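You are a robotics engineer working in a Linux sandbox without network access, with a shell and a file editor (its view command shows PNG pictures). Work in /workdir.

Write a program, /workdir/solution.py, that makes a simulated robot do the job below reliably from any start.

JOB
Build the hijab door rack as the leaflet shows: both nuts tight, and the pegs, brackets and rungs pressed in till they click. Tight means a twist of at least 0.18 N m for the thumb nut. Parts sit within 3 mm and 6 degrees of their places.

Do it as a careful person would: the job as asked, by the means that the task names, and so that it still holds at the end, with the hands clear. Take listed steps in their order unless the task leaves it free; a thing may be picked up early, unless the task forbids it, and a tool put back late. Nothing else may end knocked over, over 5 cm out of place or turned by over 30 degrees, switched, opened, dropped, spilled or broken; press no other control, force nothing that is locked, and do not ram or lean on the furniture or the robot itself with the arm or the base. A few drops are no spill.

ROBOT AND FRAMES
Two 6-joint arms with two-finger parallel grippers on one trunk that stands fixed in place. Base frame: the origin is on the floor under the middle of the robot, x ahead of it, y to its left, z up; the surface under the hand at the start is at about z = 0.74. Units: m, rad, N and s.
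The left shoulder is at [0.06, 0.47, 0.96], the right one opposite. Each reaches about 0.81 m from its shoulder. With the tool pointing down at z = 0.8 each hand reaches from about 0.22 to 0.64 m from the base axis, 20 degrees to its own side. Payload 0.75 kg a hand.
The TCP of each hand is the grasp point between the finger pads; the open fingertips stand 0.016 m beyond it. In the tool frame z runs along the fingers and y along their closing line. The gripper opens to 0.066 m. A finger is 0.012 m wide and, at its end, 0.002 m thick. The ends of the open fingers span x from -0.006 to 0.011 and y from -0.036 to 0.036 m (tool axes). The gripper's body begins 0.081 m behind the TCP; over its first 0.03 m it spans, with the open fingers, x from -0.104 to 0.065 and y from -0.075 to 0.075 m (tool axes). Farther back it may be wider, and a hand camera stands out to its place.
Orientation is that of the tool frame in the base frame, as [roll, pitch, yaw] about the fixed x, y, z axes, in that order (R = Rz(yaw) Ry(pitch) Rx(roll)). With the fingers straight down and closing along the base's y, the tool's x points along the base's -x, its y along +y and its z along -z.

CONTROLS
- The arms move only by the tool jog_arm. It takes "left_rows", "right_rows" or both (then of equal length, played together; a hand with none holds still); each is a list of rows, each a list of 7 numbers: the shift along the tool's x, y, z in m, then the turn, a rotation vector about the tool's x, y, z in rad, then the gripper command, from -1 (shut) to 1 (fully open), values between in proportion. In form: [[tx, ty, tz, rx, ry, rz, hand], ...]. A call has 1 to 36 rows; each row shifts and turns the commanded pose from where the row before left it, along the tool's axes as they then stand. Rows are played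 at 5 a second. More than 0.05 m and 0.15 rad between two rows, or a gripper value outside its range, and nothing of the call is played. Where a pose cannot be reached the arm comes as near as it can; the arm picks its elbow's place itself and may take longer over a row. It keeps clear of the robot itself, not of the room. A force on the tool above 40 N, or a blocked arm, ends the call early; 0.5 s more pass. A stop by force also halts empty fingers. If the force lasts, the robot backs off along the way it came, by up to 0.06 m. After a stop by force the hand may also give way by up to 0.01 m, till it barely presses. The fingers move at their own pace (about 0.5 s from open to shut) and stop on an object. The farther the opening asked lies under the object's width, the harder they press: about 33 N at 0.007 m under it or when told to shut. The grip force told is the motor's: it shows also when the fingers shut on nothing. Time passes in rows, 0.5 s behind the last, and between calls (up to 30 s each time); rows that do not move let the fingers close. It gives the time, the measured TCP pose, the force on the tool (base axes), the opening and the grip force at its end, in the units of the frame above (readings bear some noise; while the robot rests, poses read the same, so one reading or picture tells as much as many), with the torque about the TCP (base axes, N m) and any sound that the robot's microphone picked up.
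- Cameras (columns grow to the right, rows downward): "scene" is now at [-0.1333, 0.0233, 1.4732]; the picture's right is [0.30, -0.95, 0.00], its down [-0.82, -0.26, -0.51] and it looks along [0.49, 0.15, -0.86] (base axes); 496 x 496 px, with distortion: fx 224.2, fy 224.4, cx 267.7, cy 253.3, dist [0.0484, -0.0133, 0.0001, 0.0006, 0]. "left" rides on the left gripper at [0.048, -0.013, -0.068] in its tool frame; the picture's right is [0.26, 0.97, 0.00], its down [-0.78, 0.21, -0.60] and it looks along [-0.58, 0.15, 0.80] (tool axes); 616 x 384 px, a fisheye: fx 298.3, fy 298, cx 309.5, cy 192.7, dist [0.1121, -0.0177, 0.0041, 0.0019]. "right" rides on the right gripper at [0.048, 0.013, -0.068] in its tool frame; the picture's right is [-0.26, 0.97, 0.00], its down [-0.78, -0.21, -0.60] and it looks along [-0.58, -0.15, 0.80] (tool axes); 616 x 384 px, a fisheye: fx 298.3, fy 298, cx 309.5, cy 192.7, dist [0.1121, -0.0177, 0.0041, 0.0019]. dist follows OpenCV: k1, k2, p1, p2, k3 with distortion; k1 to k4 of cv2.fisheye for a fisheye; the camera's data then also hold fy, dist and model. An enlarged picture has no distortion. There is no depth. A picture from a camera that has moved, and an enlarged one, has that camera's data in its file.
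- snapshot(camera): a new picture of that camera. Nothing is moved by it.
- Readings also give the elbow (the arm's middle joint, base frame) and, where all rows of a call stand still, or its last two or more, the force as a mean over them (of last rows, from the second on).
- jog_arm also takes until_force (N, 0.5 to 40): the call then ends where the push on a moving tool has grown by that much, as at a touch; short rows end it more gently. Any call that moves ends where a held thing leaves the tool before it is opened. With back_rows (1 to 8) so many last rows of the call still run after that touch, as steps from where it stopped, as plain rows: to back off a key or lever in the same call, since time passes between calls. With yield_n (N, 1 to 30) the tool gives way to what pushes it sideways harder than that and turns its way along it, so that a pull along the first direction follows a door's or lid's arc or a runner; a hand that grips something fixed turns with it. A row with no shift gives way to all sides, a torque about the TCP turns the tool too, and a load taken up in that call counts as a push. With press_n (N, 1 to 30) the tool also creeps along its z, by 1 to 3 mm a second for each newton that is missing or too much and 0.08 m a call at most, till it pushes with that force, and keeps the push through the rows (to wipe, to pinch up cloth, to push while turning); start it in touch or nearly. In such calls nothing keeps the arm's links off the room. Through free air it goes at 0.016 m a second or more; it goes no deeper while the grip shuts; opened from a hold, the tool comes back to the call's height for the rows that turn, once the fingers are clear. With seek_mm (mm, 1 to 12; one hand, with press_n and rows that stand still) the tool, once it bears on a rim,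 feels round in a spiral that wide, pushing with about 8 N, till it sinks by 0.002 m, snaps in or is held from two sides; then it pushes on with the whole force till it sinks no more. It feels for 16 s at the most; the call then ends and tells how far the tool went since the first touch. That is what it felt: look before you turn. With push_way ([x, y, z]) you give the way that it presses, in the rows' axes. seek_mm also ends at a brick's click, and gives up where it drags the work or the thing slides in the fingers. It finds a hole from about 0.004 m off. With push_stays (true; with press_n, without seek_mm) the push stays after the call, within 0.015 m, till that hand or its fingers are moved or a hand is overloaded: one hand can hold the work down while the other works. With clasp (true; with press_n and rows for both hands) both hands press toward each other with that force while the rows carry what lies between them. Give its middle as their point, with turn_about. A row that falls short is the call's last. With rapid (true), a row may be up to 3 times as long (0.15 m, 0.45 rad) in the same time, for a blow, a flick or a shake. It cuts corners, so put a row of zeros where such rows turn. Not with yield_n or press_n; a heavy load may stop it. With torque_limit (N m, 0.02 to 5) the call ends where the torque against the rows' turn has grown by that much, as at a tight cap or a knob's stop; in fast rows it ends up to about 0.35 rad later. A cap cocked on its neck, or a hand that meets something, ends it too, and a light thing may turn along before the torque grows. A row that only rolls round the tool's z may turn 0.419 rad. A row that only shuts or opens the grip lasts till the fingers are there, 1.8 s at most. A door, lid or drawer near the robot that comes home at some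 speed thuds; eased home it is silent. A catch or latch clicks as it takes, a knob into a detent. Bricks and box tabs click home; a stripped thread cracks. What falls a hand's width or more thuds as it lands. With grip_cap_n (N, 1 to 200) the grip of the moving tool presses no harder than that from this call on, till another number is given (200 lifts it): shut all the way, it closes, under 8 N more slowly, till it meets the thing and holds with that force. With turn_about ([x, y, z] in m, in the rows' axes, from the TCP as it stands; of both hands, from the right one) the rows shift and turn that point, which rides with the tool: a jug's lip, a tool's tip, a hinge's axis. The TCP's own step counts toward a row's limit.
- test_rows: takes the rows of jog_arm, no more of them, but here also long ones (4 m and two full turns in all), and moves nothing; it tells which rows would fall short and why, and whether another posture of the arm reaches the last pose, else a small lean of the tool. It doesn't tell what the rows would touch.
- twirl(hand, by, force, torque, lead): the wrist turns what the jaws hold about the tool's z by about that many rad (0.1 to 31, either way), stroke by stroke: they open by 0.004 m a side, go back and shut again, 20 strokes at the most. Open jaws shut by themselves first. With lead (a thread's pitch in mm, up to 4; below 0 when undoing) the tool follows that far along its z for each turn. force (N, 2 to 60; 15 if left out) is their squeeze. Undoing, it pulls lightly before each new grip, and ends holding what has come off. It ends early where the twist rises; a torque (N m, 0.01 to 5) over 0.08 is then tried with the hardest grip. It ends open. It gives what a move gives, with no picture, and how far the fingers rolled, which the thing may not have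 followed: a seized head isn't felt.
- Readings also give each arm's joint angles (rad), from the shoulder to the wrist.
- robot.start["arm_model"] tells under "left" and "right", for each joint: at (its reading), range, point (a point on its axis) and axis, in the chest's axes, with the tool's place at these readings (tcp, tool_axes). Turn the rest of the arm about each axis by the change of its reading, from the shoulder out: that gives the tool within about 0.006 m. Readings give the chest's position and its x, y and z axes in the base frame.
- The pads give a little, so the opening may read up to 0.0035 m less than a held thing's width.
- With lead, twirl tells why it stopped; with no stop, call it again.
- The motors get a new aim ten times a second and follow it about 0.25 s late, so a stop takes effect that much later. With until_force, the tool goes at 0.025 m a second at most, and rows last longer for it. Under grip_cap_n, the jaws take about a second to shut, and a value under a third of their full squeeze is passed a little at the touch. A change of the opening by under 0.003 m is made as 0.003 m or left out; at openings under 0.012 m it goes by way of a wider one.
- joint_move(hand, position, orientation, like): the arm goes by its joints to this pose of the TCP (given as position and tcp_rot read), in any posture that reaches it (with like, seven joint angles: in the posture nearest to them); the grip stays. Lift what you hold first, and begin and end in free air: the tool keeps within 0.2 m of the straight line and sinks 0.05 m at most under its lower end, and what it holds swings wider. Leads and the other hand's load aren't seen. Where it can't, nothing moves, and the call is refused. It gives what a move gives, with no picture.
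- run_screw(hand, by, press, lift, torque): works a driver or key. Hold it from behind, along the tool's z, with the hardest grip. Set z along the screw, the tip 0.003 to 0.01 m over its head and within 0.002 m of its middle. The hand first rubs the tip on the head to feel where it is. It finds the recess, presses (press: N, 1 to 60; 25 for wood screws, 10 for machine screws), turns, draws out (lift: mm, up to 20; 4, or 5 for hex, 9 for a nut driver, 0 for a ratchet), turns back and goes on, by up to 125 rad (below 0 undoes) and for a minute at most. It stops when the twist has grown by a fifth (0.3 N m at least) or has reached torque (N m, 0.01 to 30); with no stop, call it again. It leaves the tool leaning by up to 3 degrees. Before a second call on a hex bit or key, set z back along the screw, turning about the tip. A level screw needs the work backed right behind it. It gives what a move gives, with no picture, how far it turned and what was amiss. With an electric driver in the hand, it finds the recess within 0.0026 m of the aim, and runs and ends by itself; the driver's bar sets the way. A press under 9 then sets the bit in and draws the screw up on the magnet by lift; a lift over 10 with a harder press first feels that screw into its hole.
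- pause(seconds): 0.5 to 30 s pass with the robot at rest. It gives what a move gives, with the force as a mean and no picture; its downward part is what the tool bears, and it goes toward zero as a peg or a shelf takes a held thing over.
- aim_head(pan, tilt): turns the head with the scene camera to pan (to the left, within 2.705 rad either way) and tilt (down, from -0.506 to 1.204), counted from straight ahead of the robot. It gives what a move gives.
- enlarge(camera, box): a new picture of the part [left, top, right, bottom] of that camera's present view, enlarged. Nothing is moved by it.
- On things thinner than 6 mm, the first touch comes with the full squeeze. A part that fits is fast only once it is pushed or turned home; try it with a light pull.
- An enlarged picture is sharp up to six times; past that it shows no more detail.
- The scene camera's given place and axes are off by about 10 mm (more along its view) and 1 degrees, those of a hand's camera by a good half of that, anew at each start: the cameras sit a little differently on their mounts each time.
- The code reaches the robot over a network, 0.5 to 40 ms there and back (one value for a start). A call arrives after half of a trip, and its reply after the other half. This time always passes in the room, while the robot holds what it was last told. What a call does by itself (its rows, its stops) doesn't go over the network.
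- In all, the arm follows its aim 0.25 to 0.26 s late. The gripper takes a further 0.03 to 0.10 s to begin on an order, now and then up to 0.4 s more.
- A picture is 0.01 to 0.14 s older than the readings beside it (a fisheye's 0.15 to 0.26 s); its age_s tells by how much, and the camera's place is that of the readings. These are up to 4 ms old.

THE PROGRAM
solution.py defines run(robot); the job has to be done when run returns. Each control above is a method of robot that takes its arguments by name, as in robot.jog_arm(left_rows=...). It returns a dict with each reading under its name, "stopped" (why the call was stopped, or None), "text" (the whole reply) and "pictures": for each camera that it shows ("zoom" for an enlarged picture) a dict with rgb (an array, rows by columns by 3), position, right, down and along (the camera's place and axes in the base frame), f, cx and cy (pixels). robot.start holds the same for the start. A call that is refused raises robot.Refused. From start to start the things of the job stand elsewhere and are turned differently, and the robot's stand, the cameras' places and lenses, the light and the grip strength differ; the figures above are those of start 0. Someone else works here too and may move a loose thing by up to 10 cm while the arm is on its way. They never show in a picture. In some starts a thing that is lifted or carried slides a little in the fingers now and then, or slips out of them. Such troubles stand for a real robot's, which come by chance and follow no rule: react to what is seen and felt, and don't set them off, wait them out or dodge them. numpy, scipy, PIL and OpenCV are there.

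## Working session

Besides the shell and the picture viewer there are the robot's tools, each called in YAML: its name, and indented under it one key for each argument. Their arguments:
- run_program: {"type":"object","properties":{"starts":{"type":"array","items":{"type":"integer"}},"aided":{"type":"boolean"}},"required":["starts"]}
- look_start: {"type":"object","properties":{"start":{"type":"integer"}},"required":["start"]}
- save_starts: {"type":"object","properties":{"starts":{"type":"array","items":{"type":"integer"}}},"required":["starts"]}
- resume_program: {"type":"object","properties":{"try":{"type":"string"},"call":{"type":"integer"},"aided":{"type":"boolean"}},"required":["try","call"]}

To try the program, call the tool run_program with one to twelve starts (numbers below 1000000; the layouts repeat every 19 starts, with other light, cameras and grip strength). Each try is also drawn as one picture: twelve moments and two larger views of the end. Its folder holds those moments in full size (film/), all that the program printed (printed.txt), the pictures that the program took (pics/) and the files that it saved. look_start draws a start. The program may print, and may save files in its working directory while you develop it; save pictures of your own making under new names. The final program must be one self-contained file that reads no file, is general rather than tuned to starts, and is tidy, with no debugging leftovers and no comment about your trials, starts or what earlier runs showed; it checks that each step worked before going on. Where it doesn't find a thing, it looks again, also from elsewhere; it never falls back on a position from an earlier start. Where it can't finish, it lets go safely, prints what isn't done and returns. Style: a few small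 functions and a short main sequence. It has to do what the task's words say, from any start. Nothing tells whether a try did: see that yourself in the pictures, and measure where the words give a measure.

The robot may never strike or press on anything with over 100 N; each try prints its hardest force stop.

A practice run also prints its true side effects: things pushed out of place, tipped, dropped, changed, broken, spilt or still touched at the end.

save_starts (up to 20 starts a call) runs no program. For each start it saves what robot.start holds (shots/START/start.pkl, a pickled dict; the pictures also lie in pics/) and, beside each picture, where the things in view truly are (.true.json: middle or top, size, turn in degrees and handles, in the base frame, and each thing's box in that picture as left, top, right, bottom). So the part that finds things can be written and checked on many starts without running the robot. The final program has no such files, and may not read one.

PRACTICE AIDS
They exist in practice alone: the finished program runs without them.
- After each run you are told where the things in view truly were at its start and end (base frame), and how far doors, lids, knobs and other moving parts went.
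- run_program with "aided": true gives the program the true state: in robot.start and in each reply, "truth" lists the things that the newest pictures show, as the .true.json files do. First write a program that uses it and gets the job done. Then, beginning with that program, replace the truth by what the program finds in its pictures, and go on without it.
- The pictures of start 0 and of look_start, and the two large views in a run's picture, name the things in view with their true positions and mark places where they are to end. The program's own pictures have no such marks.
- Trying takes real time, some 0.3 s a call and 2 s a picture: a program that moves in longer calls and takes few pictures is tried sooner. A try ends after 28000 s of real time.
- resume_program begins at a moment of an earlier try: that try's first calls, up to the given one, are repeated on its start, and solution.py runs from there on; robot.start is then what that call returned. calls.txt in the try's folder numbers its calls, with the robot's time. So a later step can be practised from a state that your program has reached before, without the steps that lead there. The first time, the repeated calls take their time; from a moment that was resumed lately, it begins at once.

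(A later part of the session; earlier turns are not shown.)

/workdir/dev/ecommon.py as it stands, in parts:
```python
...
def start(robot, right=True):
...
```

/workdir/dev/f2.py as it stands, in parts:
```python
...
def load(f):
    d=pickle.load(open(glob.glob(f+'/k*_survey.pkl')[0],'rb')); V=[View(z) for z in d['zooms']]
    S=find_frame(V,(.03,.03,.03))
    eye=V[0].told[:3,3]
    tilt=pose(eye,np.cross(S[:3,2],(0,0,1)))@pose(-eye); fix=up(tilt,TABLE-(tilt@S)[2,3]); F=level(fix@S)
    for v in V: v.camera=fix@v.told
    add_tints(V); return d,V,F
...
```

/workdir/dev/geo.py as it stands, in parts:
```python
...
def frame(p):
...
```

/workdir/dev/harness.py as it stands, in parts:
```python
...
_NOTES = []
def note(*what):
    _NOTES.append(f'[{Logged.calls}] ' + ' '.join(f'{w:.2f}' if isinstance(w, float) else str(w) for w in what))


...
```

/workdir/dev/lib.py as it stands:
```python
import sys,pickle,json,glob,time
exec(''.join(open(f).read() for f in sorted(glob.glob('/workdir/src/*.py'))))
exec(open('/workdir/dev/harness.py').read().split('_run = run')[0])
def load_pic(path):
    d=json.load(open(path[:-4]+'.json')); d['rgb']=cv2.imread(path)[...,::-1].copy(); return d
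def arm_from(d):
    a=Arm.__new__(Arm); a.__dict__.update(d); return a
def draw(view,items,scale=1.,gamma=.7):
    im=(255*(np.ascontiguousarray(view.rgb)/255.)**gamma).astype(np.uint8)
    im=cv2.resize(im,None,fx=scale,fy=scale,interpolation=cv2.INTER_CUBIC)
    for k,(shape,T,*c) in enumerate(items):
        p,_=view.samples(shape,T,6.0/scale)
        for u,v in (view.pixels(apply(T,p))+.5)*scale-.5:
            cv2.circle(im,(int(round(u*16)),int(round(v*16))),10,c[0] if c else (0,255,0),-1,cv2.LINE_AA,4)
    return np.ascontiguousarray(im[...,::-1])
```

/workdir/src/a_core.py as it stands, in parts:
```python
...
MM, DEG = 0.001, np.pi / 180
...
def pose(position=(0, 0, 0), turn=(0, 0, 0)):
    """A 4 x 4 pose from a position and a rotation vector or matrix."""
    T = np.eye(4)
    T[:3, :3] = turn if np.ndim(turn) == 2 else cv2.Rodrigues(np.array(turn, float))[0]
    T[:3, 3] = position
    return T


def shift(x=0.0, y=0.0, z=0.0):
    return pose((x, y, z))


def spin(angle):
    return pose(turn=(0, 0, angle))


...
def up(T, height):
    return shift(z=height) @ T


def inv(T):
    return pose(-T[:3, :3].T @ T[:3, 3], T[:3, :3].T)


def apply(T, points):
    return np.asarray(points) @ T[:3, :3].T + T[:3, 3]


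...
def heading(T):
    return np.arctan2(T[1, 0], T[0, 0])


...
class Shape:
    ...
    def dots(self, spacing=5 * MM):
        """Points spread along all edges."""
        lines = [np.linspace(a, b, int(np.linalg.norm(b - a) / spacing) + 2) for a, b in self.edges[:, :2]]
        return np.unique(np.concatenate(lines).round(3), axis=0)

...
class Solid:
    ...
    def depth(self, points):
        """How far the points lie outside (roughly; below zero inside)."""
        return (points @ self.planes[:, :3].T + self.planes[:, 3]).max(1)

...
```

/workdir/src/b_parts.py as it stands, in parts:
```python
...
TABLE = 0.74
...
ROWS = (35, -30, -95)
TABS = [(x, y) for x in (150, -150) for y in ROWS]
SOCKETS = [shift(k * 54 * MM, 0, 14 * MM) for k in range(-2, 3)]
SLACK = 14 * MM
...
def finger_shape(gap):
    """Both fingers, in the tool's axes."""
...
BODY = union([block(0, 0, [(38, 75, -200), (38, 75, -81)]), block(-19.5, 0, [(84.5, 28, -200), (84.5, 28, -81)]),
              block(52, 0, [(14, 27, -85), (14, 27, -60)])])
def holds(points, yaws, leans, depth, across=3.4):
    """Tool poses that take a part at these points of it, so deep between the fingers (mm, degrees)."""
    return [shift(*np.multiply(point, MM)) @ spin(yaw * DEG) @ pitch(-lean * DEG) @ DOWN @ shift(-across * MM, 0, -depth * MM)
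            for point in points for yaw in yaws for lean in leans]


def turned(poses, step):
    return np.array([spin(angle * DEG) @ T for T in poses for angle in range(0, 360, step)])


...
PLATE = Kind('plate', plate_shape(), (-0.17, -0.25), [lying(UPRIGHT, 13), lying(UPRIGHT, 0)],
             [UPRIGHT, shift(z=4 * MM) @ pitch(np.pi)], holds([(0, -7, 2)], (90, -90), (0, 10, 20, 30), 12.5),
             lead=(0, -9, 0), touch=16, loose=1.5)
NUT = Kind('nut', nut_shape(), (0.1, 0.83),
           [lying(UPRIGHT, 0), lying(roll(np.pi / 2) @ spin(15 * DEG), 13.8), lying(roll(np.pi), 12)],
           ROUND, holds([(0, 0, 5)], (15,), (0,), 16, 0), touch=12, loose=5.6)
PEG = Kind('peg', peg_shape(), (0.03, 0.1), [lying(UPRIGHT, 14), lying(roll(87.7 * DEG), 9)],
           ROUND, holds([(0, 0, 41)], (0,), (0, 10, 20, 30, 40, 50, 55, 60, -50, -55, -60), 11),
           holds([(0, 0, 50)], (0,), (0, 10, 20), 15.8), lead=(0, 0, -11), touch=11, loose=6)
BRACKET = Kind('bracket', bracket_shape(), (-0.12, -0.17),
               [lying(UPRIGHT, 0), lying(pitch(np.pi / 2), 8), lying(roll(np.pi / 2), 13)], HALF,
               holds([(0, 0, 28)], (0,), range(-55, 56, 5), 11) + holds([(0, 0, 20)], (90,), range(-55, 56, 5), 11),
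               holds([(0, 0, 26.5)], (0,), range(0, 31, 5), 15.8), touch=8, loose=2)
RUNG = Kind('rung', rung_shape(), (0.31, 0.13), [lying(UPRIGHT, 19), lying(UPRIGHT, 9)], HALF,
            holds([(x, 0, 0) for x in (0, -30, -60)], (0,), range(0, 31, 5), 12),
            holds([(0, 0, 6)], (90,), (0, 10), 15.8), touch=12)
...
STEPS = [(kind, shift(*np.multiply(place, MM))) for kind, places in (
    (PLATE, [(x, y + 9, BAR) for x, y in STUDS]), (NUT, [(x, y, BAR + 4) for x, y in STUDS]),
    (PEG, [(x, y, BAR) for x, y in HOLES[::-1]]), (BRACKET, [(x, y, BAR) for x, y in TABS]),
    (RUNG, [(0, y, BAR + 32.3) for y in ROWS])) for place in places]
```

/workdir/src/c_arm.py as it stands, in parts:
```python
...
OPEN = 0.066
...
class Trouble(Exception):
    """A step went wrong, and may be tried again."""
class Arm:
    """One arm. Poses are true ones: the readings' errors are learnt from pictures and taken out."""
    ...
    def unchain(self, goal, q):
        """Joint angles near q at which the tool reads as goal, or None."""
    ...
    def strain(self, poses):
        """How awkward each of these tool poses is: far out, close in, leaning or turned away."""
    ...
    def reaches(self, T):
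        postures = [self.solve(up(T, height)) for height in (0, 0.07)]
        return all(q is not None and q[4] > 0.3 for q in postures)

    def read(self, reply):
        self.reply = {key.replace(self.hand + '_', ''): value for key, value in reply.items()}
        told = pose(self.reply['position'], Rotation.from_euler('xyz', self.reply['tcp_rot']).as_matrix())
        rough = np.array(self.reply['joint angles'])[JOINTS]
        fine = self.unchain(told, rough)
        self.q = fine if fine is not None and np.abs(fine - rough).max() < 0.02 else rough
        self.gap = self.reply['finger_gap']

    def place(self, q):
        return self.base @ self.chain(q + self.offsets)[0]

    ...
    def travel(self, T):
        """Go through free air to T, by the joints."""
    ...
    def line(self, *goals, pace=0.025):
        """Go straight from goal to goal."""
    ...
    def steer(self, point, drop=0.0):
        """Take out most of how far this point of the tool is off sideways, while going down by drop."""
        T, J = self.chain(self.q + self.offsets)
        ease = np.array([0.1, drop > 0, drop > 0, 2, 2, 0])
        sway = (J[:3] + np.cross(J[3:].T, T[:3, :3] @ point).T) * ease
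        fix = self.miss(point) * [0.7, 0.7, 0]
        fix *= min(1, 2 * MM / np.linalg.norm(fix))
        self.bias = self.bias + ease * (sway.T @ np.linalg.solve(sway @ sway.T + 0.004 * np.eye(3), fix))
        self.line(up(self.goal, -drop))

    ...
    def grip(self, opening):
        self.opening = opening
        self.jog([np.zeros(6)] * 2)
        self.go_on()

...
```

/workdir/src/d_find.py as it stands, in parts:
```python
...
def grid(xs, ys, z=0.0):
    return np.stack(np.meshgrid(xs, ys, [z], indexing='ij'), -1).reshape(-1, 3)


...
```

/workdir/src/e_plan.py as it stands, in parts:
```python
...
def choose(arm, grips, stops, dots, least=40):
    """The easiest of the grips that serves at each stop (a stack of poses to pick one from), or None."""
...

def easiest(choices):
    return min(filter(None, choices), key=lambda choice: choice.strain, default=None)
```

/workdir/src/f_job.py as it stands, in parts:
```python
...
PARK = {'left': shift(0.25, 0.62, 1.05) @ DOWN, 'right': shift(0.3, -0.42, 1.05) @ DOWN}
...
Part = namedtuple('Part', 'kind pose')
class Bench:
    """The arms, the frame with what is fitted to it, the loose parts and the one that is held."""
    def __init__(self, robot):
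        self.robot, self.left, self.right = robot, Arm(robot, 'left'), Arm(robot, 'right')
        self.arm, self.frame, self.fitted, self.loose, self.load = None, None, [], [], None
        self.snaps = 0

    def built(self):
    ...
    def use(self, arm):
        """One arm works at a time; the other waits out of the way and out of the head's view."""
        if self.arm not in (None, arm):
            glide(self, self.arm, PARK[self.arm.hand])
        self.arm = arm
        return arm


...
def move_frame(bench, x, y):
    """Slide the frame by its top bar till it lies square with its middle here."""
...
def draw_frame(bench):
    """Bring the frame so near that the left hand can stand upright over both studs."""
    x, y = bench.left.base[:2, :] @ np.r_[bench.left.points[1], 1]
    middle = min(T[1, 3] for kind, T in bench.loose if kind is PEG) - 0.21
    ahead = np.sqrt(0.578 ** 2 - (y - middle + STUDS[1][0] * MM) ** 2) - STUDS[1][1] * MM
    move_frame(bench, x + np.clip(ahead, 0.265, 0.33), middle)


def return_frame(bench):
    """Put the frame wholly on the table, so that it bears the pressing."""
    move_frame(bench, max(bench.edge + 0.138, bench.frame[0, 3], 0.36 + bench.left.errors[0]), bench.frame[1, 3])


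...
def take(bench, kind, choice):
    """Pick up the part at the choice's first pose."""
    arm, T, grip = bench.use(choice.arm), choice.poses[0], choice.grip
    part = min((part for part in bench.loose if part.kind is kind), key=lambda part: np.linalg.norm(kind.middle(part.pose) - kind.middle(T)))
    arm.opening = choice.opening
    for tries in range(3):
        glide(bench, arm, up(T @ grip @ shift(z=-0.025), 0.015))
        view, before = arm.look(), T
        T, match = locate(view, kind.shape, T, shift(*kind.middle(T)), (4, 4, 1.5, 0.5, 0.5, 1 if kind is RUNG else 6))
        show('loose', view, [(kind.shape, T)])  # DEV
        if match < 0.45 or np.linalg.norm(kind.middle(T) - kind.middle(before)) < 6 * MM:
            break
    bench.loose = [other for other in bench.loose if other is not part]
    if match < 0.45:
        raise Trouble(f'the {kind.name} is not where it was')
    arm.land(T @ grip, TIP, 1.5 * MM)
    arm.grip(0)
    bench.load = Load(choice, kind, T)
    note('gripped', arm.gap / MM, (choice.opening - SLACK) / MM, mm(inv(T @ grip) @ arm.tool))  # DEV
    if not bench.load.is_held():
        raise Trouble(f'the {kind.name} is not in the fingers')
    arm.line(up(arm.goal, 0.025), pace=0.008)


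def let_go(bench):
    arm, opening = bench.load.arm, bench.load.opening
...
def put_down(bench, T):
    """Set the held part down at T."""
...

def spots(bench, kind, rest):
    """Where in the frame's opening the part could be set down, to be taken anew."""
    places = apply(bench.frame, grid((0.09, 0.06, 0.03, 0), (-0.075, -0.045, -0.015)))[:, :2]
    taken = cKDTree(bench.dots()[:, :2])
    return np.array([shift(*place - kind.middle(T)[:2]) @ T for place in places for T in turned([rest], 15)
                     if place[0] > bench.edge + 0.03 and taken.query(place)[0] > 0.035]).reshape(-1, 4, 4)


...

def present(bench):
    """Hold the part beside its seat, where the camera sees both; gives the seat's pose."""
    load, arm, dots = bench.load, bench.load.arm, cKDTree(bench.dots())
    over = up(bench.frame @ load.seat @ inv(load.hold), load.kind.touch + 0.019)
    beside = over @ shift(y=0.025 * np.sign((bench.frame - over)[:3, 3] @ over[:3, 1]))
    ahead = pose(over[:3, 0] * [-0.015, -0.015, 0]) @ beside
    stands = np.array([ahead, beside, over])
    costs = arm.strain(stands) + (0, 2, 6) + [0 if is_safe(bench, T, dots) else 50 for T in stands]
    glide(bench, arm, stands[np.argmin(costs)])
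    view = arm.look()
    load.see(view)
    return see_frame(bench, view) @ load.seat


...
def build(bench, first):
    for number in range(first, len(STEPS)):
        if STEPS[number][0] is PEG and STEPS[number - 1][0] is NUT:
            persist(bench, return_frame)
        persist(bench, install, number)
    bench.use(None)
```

```bash
cd /workdir && cat > dev/mock.py <<'E'
exec(open('/workdir/dev/lib.py').read())
class Rb:
    class Refused(Exception): pass
class V:
    blinds=[]; camera=np.eye(4)
show=lambda *a,**k:None; save=lambda *a:None
def call(self,control,**o):
    self.reply.update(stopped=None,text='',time_s=0.,ft_torque=[0,0,.5 if getattr(self,'slow',0) else .07],contact_force=[0,0,0])
    if hasattr(self,'plan'): self.q=self.plan
    if self.opening>0: self.gap=self.was=self.opening
    elif self.gap==self.was: self.gap=.05 if self.was==OPEN else .026 if self.was==.042 else self.was-SLACK
    self.slow=1
Arm.call=call
def bear(self,forces,point):
    if B.load and forces[0][2]<-3: self.line(up(self.goal,-.002))
Arm.bear=bear
def press(self,t): self.snaps+=1
Arm.press=press
def look(self): v=V(); v.blinds=[]; return v
Arm.look=look
def locate(view,shape,T,pivot,spread,**k): return (pivot if sys._getframe(1).f_code.co_name=='inspect' else T),1.
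def survey(b): b.use(None)
def find_missing(*a): pass
def persist(b,step,*d): return step(b,*d)
for s in map(int,sys.argv[1:]):
    r=Rb(); r.start=pickle.load(open(f'/workdir/shots/{s}/start.pkl','rb')); th={}; _NOTES.clear(); t0=time.time()
    for f in glob.glob(f'/workdir/shots/{s}/pics/*.true.json'):
        for t in json.load(open(f))['things']: th[(t['name'],tuple(t['centre']))]=t
    g=lambda n,dz=0:[shift(*t['centre'][:2],t['foot_top_z'][0]+dz)@spin(t['yaw']*DEG) for t in th.values() if t['name']==n]
    B=Bench(r); B.frame=g('rack frame')[0]; B.edge=.215 if s==15 else .25; B.clutter=np.array([[.39,-.27,.76]])
    P=sorted(g('scarf peg',.011),key=lambda T:T[0,3]); P.append(pose((P[3]-P[2])[:3,3])@P[3])
    B.loose=[Part(PLATE,T) for T in g('hanging plate')]+[Part(PEG,T) for T in P]+[Part(BRACKET,T) for T in g('rung bracket')]+[Part(RUNG,T) for T in g('rung',.009)]+[Part(NUT,shift(x,y,TABLE)) for x,y in((.3,.55),(.36,.52))]
    for a in (B.left,B.right): a.was=0; a.travel(PARK[a.hand])
    try: draw_frame(B); A=B.frame[:2,3]; build(B,0); end='ok'
    except Trouble as e: end='TROUBLE '+str(e)+' '+str([f.name for f in _tb.extract_tb(e.__traceback__)][3:])
    w=[l.split() for l in _NOTES if 'FETCH' in l or 'STAGE' in l]
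    print(s,f'{time.time()-t0:.0f}s',A,B.frame[:2,3],end,' '.join(f'{"S" if l[1]=="STAGE" else l[2][:2]}{l[3][0].upper()}{float(l[4]):.0f}/{float(l[-1]):.0f}' for l in w if l[2]!='nut' and (l[2]!='peg' or float(l[4])>3)),flush=True)
E
(python3 dev/mock.py 0 1 2 3 4 5 6 7 8 9 > /tmp/a.txt 2>&1 & python3 dev/mock.py 10 11 12 13 14 15 16 17 18 > /tmp/b.txt 2>&1; wait); cat /tmp/a.txt /tmp/b.txt
```

```text
<string>:652: RuntimeWarning: divide by zero encountered in scalar divide
0 28s [0.36 0.22] [0.39 0.22] ok plL0/0 plL1/10 brR4/30 brR2/15 brR1/10 SR3/25 brL1/0 SR3/25 brL1/0 SR3/25 brL1/5 ruL2/10 ruL6/25 ruR5/30
1 26s [0.36 0.23] [0.39 0.23] ok plL0/0 plL1/10 brL3/25 brR2/20 brR1/10 SR3/25 brL1/0 SR3/25 brL1/0 SR3/25 brL1/5 ruL1/5 ruL4/20 ruR6/30
2 17s [0.39 0.25] [0.39 0.25] TROUBLE no bracket is within reach ['install', 'fetch'] plL0/0 plL1/10 brL4/30 brL7/40 brR1/15 SR5/30 brL0/0 SR8/30 brL0/0
3 26s [0.36 0.22] [0.39 0.22] ok plL0/0 plL1/10 brL6/35 brR2/20 brR1/10 SR3/25 brL1/0 SR4/20 brL1/0 SR6/35 brL1/5 ruL3/20 SR2/20 ruL1/0 ruR5/30
4 26s [0.37 0.23] [0.39 0.23] ok plL0/0 plL1/10 brL3/20 brL7/35 brL9/45 SR4/30 brL0/0 SR4/30 brL0/0 SR5/25 brL1/5 ruL5/25 SR3/20 ruL1/0 ruR7/30
5 16s [0.38 0.25] [0.38 0.25] TROUBLE no bracket is within reach ['install', 'fetch'] plL0/0 plL1/10 brL6/35 brR3/25 brR1/15 SR4/30 brL0/0 SR5/30 brL0/0
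6 15s [0.37 0.23] [0.39 0.23] TROUBLE no bracket is within reach ['install', 'fetch'] plL0/0 plL1/10 brR5/30 brR3/20 brR1/15 SR4/25 brL1/0 SR4/25 brL1/0
7 22s [0.37 0.23] [0.39 0.23] ok plL0/0 plL1/10 brL6/35 brR2/20 brR1/10 SR3/25 brL1/0 SR4/25 brL1/0 SR14/40 brL0/5 ruL1/5 ruL4/20 ruR6/30
8 23s [0.37 0.24] [0.39 0.24] ok plL0/0 plL2/20 brL4/30 brL7/35 brL9/45 SR4/25 brL1/0 SR4/25 brL1/0 SR5/30 brL0/5 ruL1/0 ruL2/15 ruL7/30
9 23s [0.37 0.24] [0.39 0.24] TROUBLE no rung is within reach ['install', 'fetch'] plL0/0 plL1/10 brL6/35 brL7/35 brR1/15 SR4/30 brL0/0 SR4/30 brL0/0 SR5/30 brL0/5 ruL2/15 ruL6/25
<string>:652: RuntimeWarning: divide by zero encountered in scalar divide
10 25s [0.36 0.23] [0.39 0.23] ok plL0/0 plL1/10 brR5/30 brR2/20 brR1/10 SR3/25 brL1/0 SR4/25 brL1/0 SR13/35 brL1/5 ruL2/10 ruL5/25 ruR6/30
11 26s [0.38 0.24] [0.39 0.24] TROUBLE no rung is within reach ['install', 'fetch'] plL0/0 plL1/10 brL7/40 brR3/20 brR1/15 SR4/30 brL0/0 SR4/25 brL1/0 SR4/25 brL1/5 ruL1/10 ruL4/20
12 17s [0.38 0.25] [0.38 0.25] TROUBLE no bracket is within reach ['install', 'fetch'] plL0/0 plL1/10 brL2/15 brR3/25 brR2/15 SR5/30 brL0/0 SR7/30 brL0/0
13 13s [0.37 0.23] [0.39 0.23] TROUBLE no bracket is within reach ['install', 'fetch'] plL0/0 plL1/10 brL6/35 brL7/35 brL7/40 SR4/30 brL0/0
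14 25s [0.35 0.21] [0.39 0.21] ok plL0/0 plL1/10 brL4/25 brR1/15 brR1/10 SR3/25 brL1/0 SR3/25 brL0/0 SR3/25 brL0/5 ruL2/10 ruL5/25 ruR4/30
15 22s [0.33 0.17] [0.36 0.17] ok plL0/0 plL1/10 brR1/15 brR0/5 brR0/0 SR1/10 brL0/0 SR1/10 brL0/0 SR9/45 brL0/5 ruL4/20 ruR3/25 ruR2/15
16 0s [0.33 0.17] [0.52 0.22] TROUBLE the left arm cannot reach there ['land', 'steer', 'line', 'route', 'posture'] 
17 25s [0.36 0.23] [0.39 0.23] ok plL0/0 plL1/10 brL5/35 brL6/30 brR1/10 SR3/25 brL1/0 SR3/25 brL1/0 SR3/25 brL1/5 ruL1/10 ruL4/20 ruR6/30
18 15s [0.38 0.24] [0.38 0.24] TROUBLE no bracket is within reach ['install', 'fetch'] plL0/0 plL1/10 brR6/30 brR3/20 brR1/15 SR4/30 brL0/0 SR13/35 brL0/0
```

```bash
cd /workdir && sed -i 's/fix \*= min(1, 2 \* MM \/ np.linalg.norm(fix))/fix \/= max(1, np.linalg.norm(fix) \/ (2 * MM))/' src/c_arm.py && cat >> dev/mock.py <<'E'
    if end!='ok':
        for kind,T in B.loose:
            if kind is STEPS[len(B.fitted)][0]:
                for arm in (B.left,B.right):
                    c=choose(arm,kind.grips,[T@kind.turns],B.dots(T),100); st=min(arm.strain(T@kind.turns@g).min() for g,_ in kind.grips)
                    print('    ',kind.name,T[:2,3],round(heading(T)/DEG),arm.hand,'bound',round(st,1),c and (round(c.strain,1),round(np.arccos(-c.grip[2,2])/DEG),round(c.opening/MM)))
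E
(python3 dev/mock.py 2 5 6 9  > /tmp/a.txt 2>&1 & python3 dev/mock.py 12 13 16 18 > /tmp/b.txt 2>&1; wait); cat /tmp/a.txt /tmp/b.txt | cut -c1-150
```

```text
2 15s [0.39 0.25] [0.39 0.25] TROUBLE no bracket is within reach ['install', 'fetch'] plL0/0 plL1/10 brL4/30 brL7/40 brR1/15 SR5/30 brL0/0 SR8/30 brL0
     bracket [ 0.62 -0.13] -51 left bound inf None
     bracket [ 0.62 -0.13] -51 right bound 1.7 (np.float64(1.7), 30, 30)
5 15s [0.38 0.25] [0.38 0.25] TROUBLE no bracket is within reach ['install', 'fetch'] plL0/0 plL1/10 brL6/35 brR3/25 brR1/15 SR4/30 brL0/0 SR5/30 brL0
     bracket [ 0.66 -0.16] -100 left bound inf None
     bracket [ 0.66 -0.16] -100 right bound 4.4 (np.float64(4.4), 40, 30)
6 15s [0.37 0.23] [0.39 0.23] TROUBLE no bracket is within reach ['install', 'fetch'] plL0/0 plL1/10 brR5/30 brR3/20 brR1/15 SR4/25 brL1/0 SR4/25 brL1
     bracket [ 0.66 -0.09] -87 left bound inf None
     bracket [ 0.66 -0.09] -87 right bound 7.2 None
9 22s [0.37 0.24] [0.39 0.24] TROUBLE no rung is within reach ['install', 'fetch'] plL0/0 plL1/10 brL6/35 brL7/35 brR1/15 SR4/30 brL0/0 SR4/30 brL0/0 
     rung [ 0.47 -0.1 ] 0 left bound inf None
     rung [ 0.47 -0.1 ] 0 right bound 0.3 (np.float64(0.3), 0, 26)
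12 16s [0.38 0.25] [0.38 0.25] TROUBLE no bracket is within reach ['install', 'fetch'] plL0/0 plL1/10 brL2/15 brR3/25 brR2/15 SR5/30 brL0/0 SR7/30 brL
     bracket [ 0.67 -0.16] -63 left bound inf None
     bracket [ 0.67 -0.16] -63 right bound 2.7 (np.float64(2.7), 35, 30)
13 12s [0.37 0.23] [0.39 0.23] TROUBLE no bracket is within reach ['install', 'fetch'] plL0/0 plL1/10 brL6/35 brL7/35 brL7/40 SR4/30 brL0/0
     bracket [ 0.67 -0.12] -58 left bound inf None
     bracket [ 0.67 -0.12] -58 right bound 3.6 None
     bracket [ 0.68 -0.16] -92 left bound inf None
     bracket [ 0.68 -0.16] -92 right bound 4.4 None
16 0s [0.37 0.23] [0.52 0.22] TROUBLE the left arm cannot reach there ['land', 'steer', 'line', 'route', 'posture'] 
     plate [0.48 0.55] -80 left bound 0.0 (np.float64(0.0), 0, 38)
     plate [0.48 0.55] -80 right bound inf None
     plate [0.57 0.56] -80 left bound 0.0 (np.float64(0.0), 0, 38)
     plate [0.57 0.56] -80 right bound inf None
18 15s [0.38 0.24] [0.38 0.24] TROUBLE no bracket is within reach ['install', 'fetch'] plL0/0 plL1/10 brR6/30 brR3/20 brR1/15 SR4/30 brL0/0 SR13/35 br
     bracket [ 0.67 -0.04] -67 left bound inf None
     bracket [ 0.67 -0.04] -67 right bound 7.8 None
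```

```bash
cd /workdir && python3 - <<'E'
s=open('src/b_parts.py').read()
s=s.replace("""               holds([(0, 0, 28)], (0,), range(-55, 56, 5), 11) + holds([(0, 0, 20)], (90,), range(-55, 56, 5), 11),
""","""               holds([(0, 0, 28)], (0,), range(-55, 56, 5), 11) + holds([(0, 0, 20)], (90,), range(-55, 56, 5), 11)
               + holds([(0, 0, 36)], (0,), (40, 45, 50), 12) + holds([(0, -9, 34)], (90,), (40, 45, 50), 12),
""")
s=s.replace("for x in (150, -150) for y in ROWS]","for x in (-150, 150) for y in ROWS]")
open('src/b_parts.py','w').write(s)
s=open('src/c_arm.py').read()
s=s.replace("for height in (0, 0.07)]","for height in (0, 0.05)]")
open('src/c_arm.py','w').write(s)
s=open('src/f_job.py').read()
a=s.index('def spots('); b=s.index('def present(')
s=s[:a]+'''def spots(bench, kind, rest, places):
    """The poses at which the part would lie free at one of these places."""
    taken = cKDTree(bench.dots()[:, :2])
    poses = (shift(*(place - kind.middle(T))[:2]) @ T for place in places for T in turned([rest], 15))
    return np.array([T for T in poses if apply(T, kind.dots)[:, 0].min() > bench.edge + 0.01
                     and taken.query(apply(T, kind.hull.corners)[:, :2])[0].min() > 0.02])


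def carries(bench, kind, parts, goals, least):
    """For each arm and each of these loose parts, the easiest way to bring it to one of the goals."""
    choices = (choose(arm, kind.grips, [T @ kind.turns, goals], bench.dots(T), least)
               for arm in (bench.left, bench.right) for T in parts if len(goals))
    return sorted(filter(None, choices), key=lambda choice: choice.strain + (choice.arm is bench.right))


def plan_fetch(bench, kind, seats):
    """The next move with a part of this kind, and whether that is to its seat; else it is to a better place."""
    parts = [T for other, T in bench.loose if other is kind]
    direct = carries(bench, kind, parts, seats, 40)
    if direct and direct[0].strain < 5:
        return direct[0], True
    places = [*apply(bench.frame, grid((0.1, 0.07, 0.04, 0), (-0.085, -0.05, -0.015))), *bench.vacated]
    moves = [move for rest in kind.rests if apply(rest, kind.dots)[:, 2].min() < TABLE + MM
             for group in (places[:12], places[12:]) for move in carries(bench, kind, parts, spots(bench, kind, rest, group), 40)]
    moves.sort(key=lambda move: move.strain)
    for move in moves:
        if carries(bench, kind, move.poses[1:], seats, min(direct[0].strain - 2 if direct else 40, 8)):
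            return move, False
    if not direct and not moves:
        raise Trouble(f'no {kind.name} is within reach')
    return (direct[0], True) if direct else (moves[0], False)


def fetch(bench, kind, seat):
    """Take a loose part so that it can go onto the seat, laying it ready first if need be."""
    for _ in range(4):
        find_missing(bench, kind)
        choice, ready = plan_fetch(bench, kind, bench.frame @ seat @ kind.turns)
        note('FETCH' if ready else 'STAGE', kind.name, choice.arm.hand, choice.strain, choice.poses[0][:3, 3], choice.poses[1][:3, 3], np.arccos(-choice.grip[2, 2]) / DEG)  # DEV
        take(bench, kind, choice)
        if ready:
            bench.load.seat = inv(bench.frame) @ choice.poses[1]
            return
        put_down(bench, choice.poses[1])
    raise Trouble(f'no hand can take a {kind.name} the right way')


'''+s[b:]
s=s.replace("        self.snaps = 0\n","        self.vacated, self.snaps = [], 0\n")
s=s.replace("""    arm.line(up(arm.goal, 0.025), pace=0.008)
""","""    arm.line(up(arm.goal, 0.025), pace=0.008)
    if kind is BRACKET:
        bench.vacated.append(T[:3, 3])
""")
s=s.replace("""    move_frame(bench, max(bench.edge + 0.138, bench.frame[0, 3], 0.36 + bench.left.errors[0]), bench.frame[1, 3])
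""","""    rungs = [apply(T, kind.dots)[:, 1].max() for kind, T in bench.loose if kind is RUNG]
    middle = min(bench.frame[1, 3], max(rungs, default=1) + 0.2)
    move_frame(bench, max(bench.edge + 0.138, bench.frame[0, 3], 0.36 + bench.left.errors[0]), middle)
""")
open('src/f_job.py','w').write(s)
s=open('src/e_plan.py').read()
s=s[:s.index('\n\ndef easiest')]
open('src/e_plan.py','w').write(s)
E
(python3 dev/mock.py 0 1 2 3 4 5 6 7 8 9 > /tmp/a.txt 2>&1 & python3 dev/mock.py 10 11 12 13 14 15 16 17 18 > /tmp/b.txt 2>&1; wait); cat /tmp/a.txt /tmp/b.txt | sed 's/plL0\/0 //'
```

```text
0 31s [0.36 0.22] [0.39 0.2 ] ok plL1/10 SR2/20 brL1/0 SR2/20 brL1/0 SR2/20 brL1/5 brR3/25 brR1/15 brR3/20 ruL2/10 ruL6/25 ruR4/25
1 34s [0.36 0.23] [0.39 0.22] ok plL1/10 brL4/25 SR0/0 SR2/20 brL0/0 SR2/20 brL0/5 brL5/30 brR2/20 brR3/20 ruL1/5 ruL4/20 ruR5/30
2 39s [0.39 0.25] [0.39 0.23] ok plL1/10 SR3/25 brL0/0 SR3/25 brL0/0 SR3/20 brL0/5 brL4/30 brR2/20 brR4/25 ruL1/5 ruL3/15 ruR6/30
3 36s [0.36 0.22] [0.39 0.22] TROUBLE no hand can take a rung the right way ['install', 'fetch'] plL1/10 SR2/20 brL0/0 SR2/20 brL0/0 SR2/20 brL0/5 brR4/30 brR2/15 SR4/30 brR2/10 ruL3/20 SR0/0 SR0/0 SR0/0 SR0/0
     rung [ 0.52 -0.04] -2 left bound 4.9 None
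     rung [ 0.52 -0.04] -2 right bound 0.6 (np.float64(0.6), 10, 26)
     rung [ 0.56 -0.17] 0 left bound inf None
     rung [ 0.56 -0.17] 0 right bound 0.2 (np.float64(0.2), 0, 26)
4 36s [0.37 0.23] [0.39 0.23] TROUBLE no hand can take a rung the right way ['install', 'fetch'] plL1/10 brL3/15 SR0/0 brL4/10 SR0/0 brL4/20 SR0/0 brL2/20 brR2/20 brR1/15 ruL5/25 SR1/15 SR0/0 SR0/0 SR0/0
     rung [ 0.57 -0.03] -1 left bound inf None
     rung [ 0.57 -0.03] -1 right bound 2.3 (np.float64(2.3), 30, 26)
     rung [ 0.42 -0.18] 30 left bound inf None
     rung [ 0.42 -0.18] 30 right bound 0.0 (np.float64(0.0), 0, 26)
5 40s [0.38 0.25] [0.39 0.21] ok plL1/10 SR2/20 brL1/0 SR0/0 SR2/20 brL0/0 SR2/20 brL0/5 brR4/25 brR4/25 SR7/40 brL0/0 ruL1/10 ruL5/25 ruR4/30
6 26s [0.37 0.23] [0.39 0.21] TROUBLE no bracket is within reach ['install', 'fetch', 'plan_fetch'] plL1/10 SR2/20 brL1/0 SR2/20 brL1/0 SR2/20 brL0/5 brR4/25 brR2/15
     bracket [ 0.66 -0.09] -87 left bound inf None
     bracket [ 0.66 -0.09] -87 right bound 6.1 None
7 32s [0.37 0.23] [0.39 0.21] ok plL1/10 SR2/20 brL1/0 SR2/20 brL0/0 SR2/20 brL1/5 brR4/25 brR4/25 SR8/40 brL1/0 ruL1/5 ruL4/20 ruR4/30
8 32s [0.37 0.24] [0.39 0.23] ok plL2/20 brL5/30 SR3/25 brL0/0 SR3/25 brL0/5 SR3/25 brL0/0 brR3/20 brR5/30 ruL1/0 ruL2/15 ruL7/30
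9 32s [0.37 0.24] [0.39 0.21] ok plL1/10 SR2/20 brL1/0 SR2/20 brL1/0 SR2/20 brL1/5 brR4/25 brR1/15 brR1/5 ruL2/15 ruL6/25 ruR4/30
10 30s [0.36 0.23] [0.39 0.2 ] ok plL1/10 SR2/15 brL1/0 SR2/15 brL1/0 SR2/15 brL1/5 brR3/25 brR4/30 SR6/40 brL0/0 ruL1/10 ruL5/25 ruR4/25
11 34s [0.38 0.24] [0.39 0.22] ok plL1/10 SR2/20 brL0/0 SR2/20 brL0/0 SR2/20 brL0/5 brR5/30 brR2/20 brR2/10 ruL1/10 ruL4/20 ruR5/30
12 29s [0.38 0.25] [0.39 0.22] ok plL1/10 brL1/15 SR0/0 brL2/15 SR2/20 brL1/5 brR4/25 brR2/15 SR5/35 brL0/0 ruL3/15 SR4/15 ruL1/0 ruR5/30
13 37s [0.37 0.23] [0.39 0.21] ok plL1/10 SR2/20 brL1/0 SR2/20 brL0/0 SR2/20 brL0/5 brR4/25 SR7/40 brL0/0 SR6/40 brL0/0 ruL2/10 ruL5/25 ruR4/30
14 38s [0.35 0.21] [0.39 0.21] ok plL1/10 SR2/20 brL0/0 SR2/20 brL1/0 SR2/20 brL0/5 brL4/25 brR2/15 brR4/25 ruL2/10 ruL5/25 ruR4/30
15 28s [0.33 0.17] [0.36 0.17] ok plL1/10 SR0/10 brL0/0 SR1/10 brL0/0 SR1/10 brL1/5 brR2/15 brR1/5 SR9/45 brL1/0 ruL4/20 ruR3/25 ruR2/15
16 0s [0.33 0.17] [0.52 0.22] TROUBLE the left arm cannot reach there ['land', 'steer', 'line', 'route', 'posture'] 
     plate [0.48 0.55] -80 left bound 0.0 (np.float64(0.0), 0, 38)
     plate [0.48 0.55] -80 right bound inf None
     plate [0.57 0.56] -80 left bound 0.0 (np.float64(0.0), 0, 38)
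     plate [0.57 0.56] -80 right bound inf None
17 45s [0.36 0.23] [0.39 0.23] ok plL1/10 SR2/25 brL0/0 SR3/25 brL0/0 SR3/25 brL0/5 SR3/20 brL0/0 brR2/20 brR1/10 ruL1/10 ruL4/20 ruR6/30
18 37s [0.38 0.24] [0.39 0.22] TROUBLE no bracket is within reach ['install', 'fetch', 'plan_fetch'] plL1/10 SR2/20 brL0/0 SR0/0 SR2/20 brL0/0 SR3/20 brL0/5 SR3/20 brL1/0 SR6/40 brL0/0
     bracket [ 0.67 -0.04] -67 left bound inf None
     bracket [ 0.67 -0.04] -67 right bound 6.6 None
```

```bash
cd /workdir && cat >> dev/mock.py <<'E'
                    if not c and st<40:
                        for g,o in kind.grips:
                            for S in T@kind.turns:
                                W=S@g
                                if arm.strain(W[None])[0]<25:
                                    q=arm.unchain(W,arm.rest); near=apply(inv(W),B.dots(T))
                                    print('       ',apply(g,[0,0,.012])/MM,round(np.arccos(-g[2,2])/DEG),round(arm.strain(W[None])[0],1),q,arm.reaches(W),[(round((apply(W,s.corners)[:,2].min()-TABLE)/MM),round(s.depth(near).min()/MM)) for s in BODY.solids+finger_shape(o).solids])
E
(python3 dev/mock.py 6 > /tmp/a.txt 2>&1 & python3 dev/mock.py 18 > /tmp/b.txt 2>&1; wait); cat /tmp/a.txt /tmp/b.txt | grep -v '^[0-9]'
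```

```text
     bracket [ 0.66 -0.09] -87 left bound inf None
     bracket [ 0.66 -0.09] -87 right bound 6.1 None
        [ 0.    1.13 16.64] 55 9.5 [ 0.72  1.2   0.83 -1.15  0.59  4.64] False [(39, 11), (-15, -27), (89, 58), (13, 2), (27, 0), (13, 6), (27, 6)]
        [ 0.    1.42 16.75] 50 9.4 [ 0.71  1.21  0.75 -0.92  0.63  4.41] False [(47, 17), (-3, -20), (92, 62), (13, 5), (31, 5), (13, 8), (31, 8)]
        [ 0.    1.7  16.89] 45 9.8 [ 0.7   1.24  0.65 -0.71  0.71  4.2 ] False [(56, 22), (9, -10), (95, 65), (13, 9), (35, 9), (13, 11), (35, 11)]
        [ 0.    3.11 21.7 ] 45 7.8 [ 0.69  1.26  0.59 -0.68  0.74  1.02] False [(61, 26), (41, 12), (26, 1), (13, 18), (40, 13), (13, 17), (40, 12)]
        [ 0.    2.95 21.96] 50 7.2 [ 0.7   1.22  0.72 -0.88  0.64  1.23] False [(53, 21), (32, 6), (18, -4), (13, 13), (35, 10), (13, 13), (35, 7)]
        [ 0.    2.77 22.21] 55 7.3 [ 0.72  1.21  0.8  -1.12  0.6   1.46] False [(44, 14), (22, -1), (9, -10), (13, 10), (30, 7), (13, 9), (30, 2)]
        [ 0.   -6.4  36.19] 40 7.4 [ 0.69  1.23  0.56 -0.54  0.83  0.89] False [(83, 42), (66, 30), (49, 18), (28, 27), (59, 31), (28, 27), (59, 31)]
        [ 0.  -6.6 36.4] 45 6.3 [ 0.7   1.17  0.72 -0.71  0.71  1.07] False [(75, 36), (56, 23), (41, 12), (28, 24), (54, 27), (28, 24), (54, 27)]
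        [ 0.   -6.81 36.6 ] 50 6.1 [ 0.71  1.15  0.82 -0.92  0.63  1.28] False [(67, 30), (47, 16), (32, 6), (28, 21), (49, 22), (28, 21), (49, 23)]
     bracket [ 0.67 -0.04] -67 left bound inf None
     bracket [ 0.67 -0.04] -67 right bound 6.6 None
        [ 0.    1.13 16.64] 55 11.0 [ 0.68  1.23  0.78 -0.88  0.3   4.16] False [(39, 10), (-15, -26), (89, 45), (13, -2), (27, -1), (13, 5), (27, 2)]
        [ 0.    1.42 16.75] 50 11.3 [ 0.68  1.25  0.67 -0.54  0.42  3.82] False [(47, 16), (-3, -19), (92, 47), (13, 2), (31, 3), (13, 8), (31, 7)]
        [ 0.    2.95 21.96] 50 8.3 [ 0.67  1.27  0.61 -0.49  0.45  0.63] False [(53, 20), (32, 6), (18, -4), (13, 16), (35, 7), (13, 9), (35, 8)]
        [ 0.    2.77 22.21] 55 7.8 [ 0.68  1.24  0.74 -0.81  0.32  0.94] False [(44, 14), (22, -2), (9, -11), (13, 11), (30, 2), (13, 5), (30, 4)]
        [ 0.  -6.6 36.4] 45 7.5 [ 0.67  1.23  0.61 -0.36  0.57  0.5 ] False [(75, 36), (56, 23), (41, 12), (28, 28), (54, 26), (28, 19), (54, 27)]
        [ 0.   -6.81 36.6 ] 50 6.6 [ 0.68  1.18  0.76 -0.56  0.41  0.7 ] False [(67, 30), (47, 16), (32, 6), (28, 24), (49, 22), (28, 17), (49, 23)]
```

```bash
cd /workdir && for f in runs/0{20,23,25,31}_*/notes.txt; do echo $f; grep learn $f | sed -n '7p;13p' | cut -c1-110; done
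```

```text
runs/020_start1/notes.txt
[29] learn [-3.65 -1.68 -0.23] [ 0.03 -0.22  0.01 -0.49 -0.16  0.65  0.7  -1.67  0.45] res [0.17 0.22 0.23 0.1
[55] learn [ 9.25 -4.26 -0.57] [ 0.13  0.09 -0.01 -0.72  0.19 -0.52  2.85  2.71 -1.71] res [0.29 0.32 0.45 0.3
runs/020_start13/notes.txt
[29] learn [ 1.85 -1.2  -0.65] [ 0.07  0.1  -0.01  0.34 -0.05 -0.06 -1.11  0.65  0.66] res [0.25 0.22 0.16 0.4
[55] learn [ 3.21  0.64 -0.5 ] [-0.05 -0.25  0.01  0.55  0.16  0.04 -1.4   0.66  1.28] res [0.36 0.25 0.4  0.1
runs/023_start18/notes.txt
[29] learn [ 0.07 -2.9  -0.17] [ 0.01  0.08 -0.01  0.54 -0.14  0.19 -2.15 -0.14 -1.02] res [0.11 0.23 0.15 0.2
[55] learn [ 8.35 -0.03 -0.58] [ 0.02 -0.34  0.    0.24  0.06  0.44 -0.53  1.73  0.44] res [1.12 0.52 2.68 1.5
runs/023_start6/notes.txt
[29] learn [ 4.68 -5.3   0.44] [ 0.19  0.12 -0.01  0.4  -0.29  0.41 -2.72  1.36 -1.36] res [0.23 0.35 0.31 0.3
[55] learn [ 5.95 -2.55  0.22] [ 0.   -0.06  0.01  0.55 -0.01  0.06 -0.63  0.53 -0.45] res [0.54 0.28 0.44 0.3
runs/025_start0/notes.txt
[29] learn [ 0.42  1.56 -0.45] [-0.18  0.14  0.02 -0.91 -0.02 -0.11  2.75  0.35 -4.76] res [0.25 0.37 0.11 0.2
[55] learn [-3.6  -1.06 -0.45] [ 0.13  0.4  -0.   -0.15 -0.28 -0.25  0.88 -1.1   2.25] res [0.35 0.36 0.23 0.1
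runs/025_start1/notes.txt
[29] learn [-3.73 -1.71 -0.16] [-0.02 -0.21  0.01 -0.5  -0.12  0.64  0.67 -1.67  0.49] res [0.25 0.24 0.11 0.2
[55] learn [ 9.12 -3.98 -0.79] [ 0.11  0.11 -0.01 -0.71  0.12 -0.51  2.82  2.79 -1.69] res [0.38 0.34 0.42 0.2
runs/031_start0/notes.txt
[29] learn [ 0.59  1.25 -0.82] [-0.18  0.1   0.02 -0.91 -0.05 -0.11  2.73  0.42 -4.76] res [0.3  0.22 0.11 0.1
[55] learn [-3.53 -1.76 -0.2 ] [ 0.1   0.33 -0.   -0.13 -0.28 -0.18  0.94 -1.17  2.29] res [0.3  0.31 0.33 0.1
runs/031_start6/notes.txt
[29] learn [ 4.61 -4.71  0.36] [ 0.19  0.11 -0.01  0.44 -0.25  0.34 -2.7   1.39 -1.33] res [0.18 0.28 0.26 0.2
[55] learn [ 5.42 -2.56  0.25] [ 0.02 -0.05  0.01  0.54  0.12 -0.17 -0.66  0.65 -0.38] res [0.52 0.26 0.5  0.3
```

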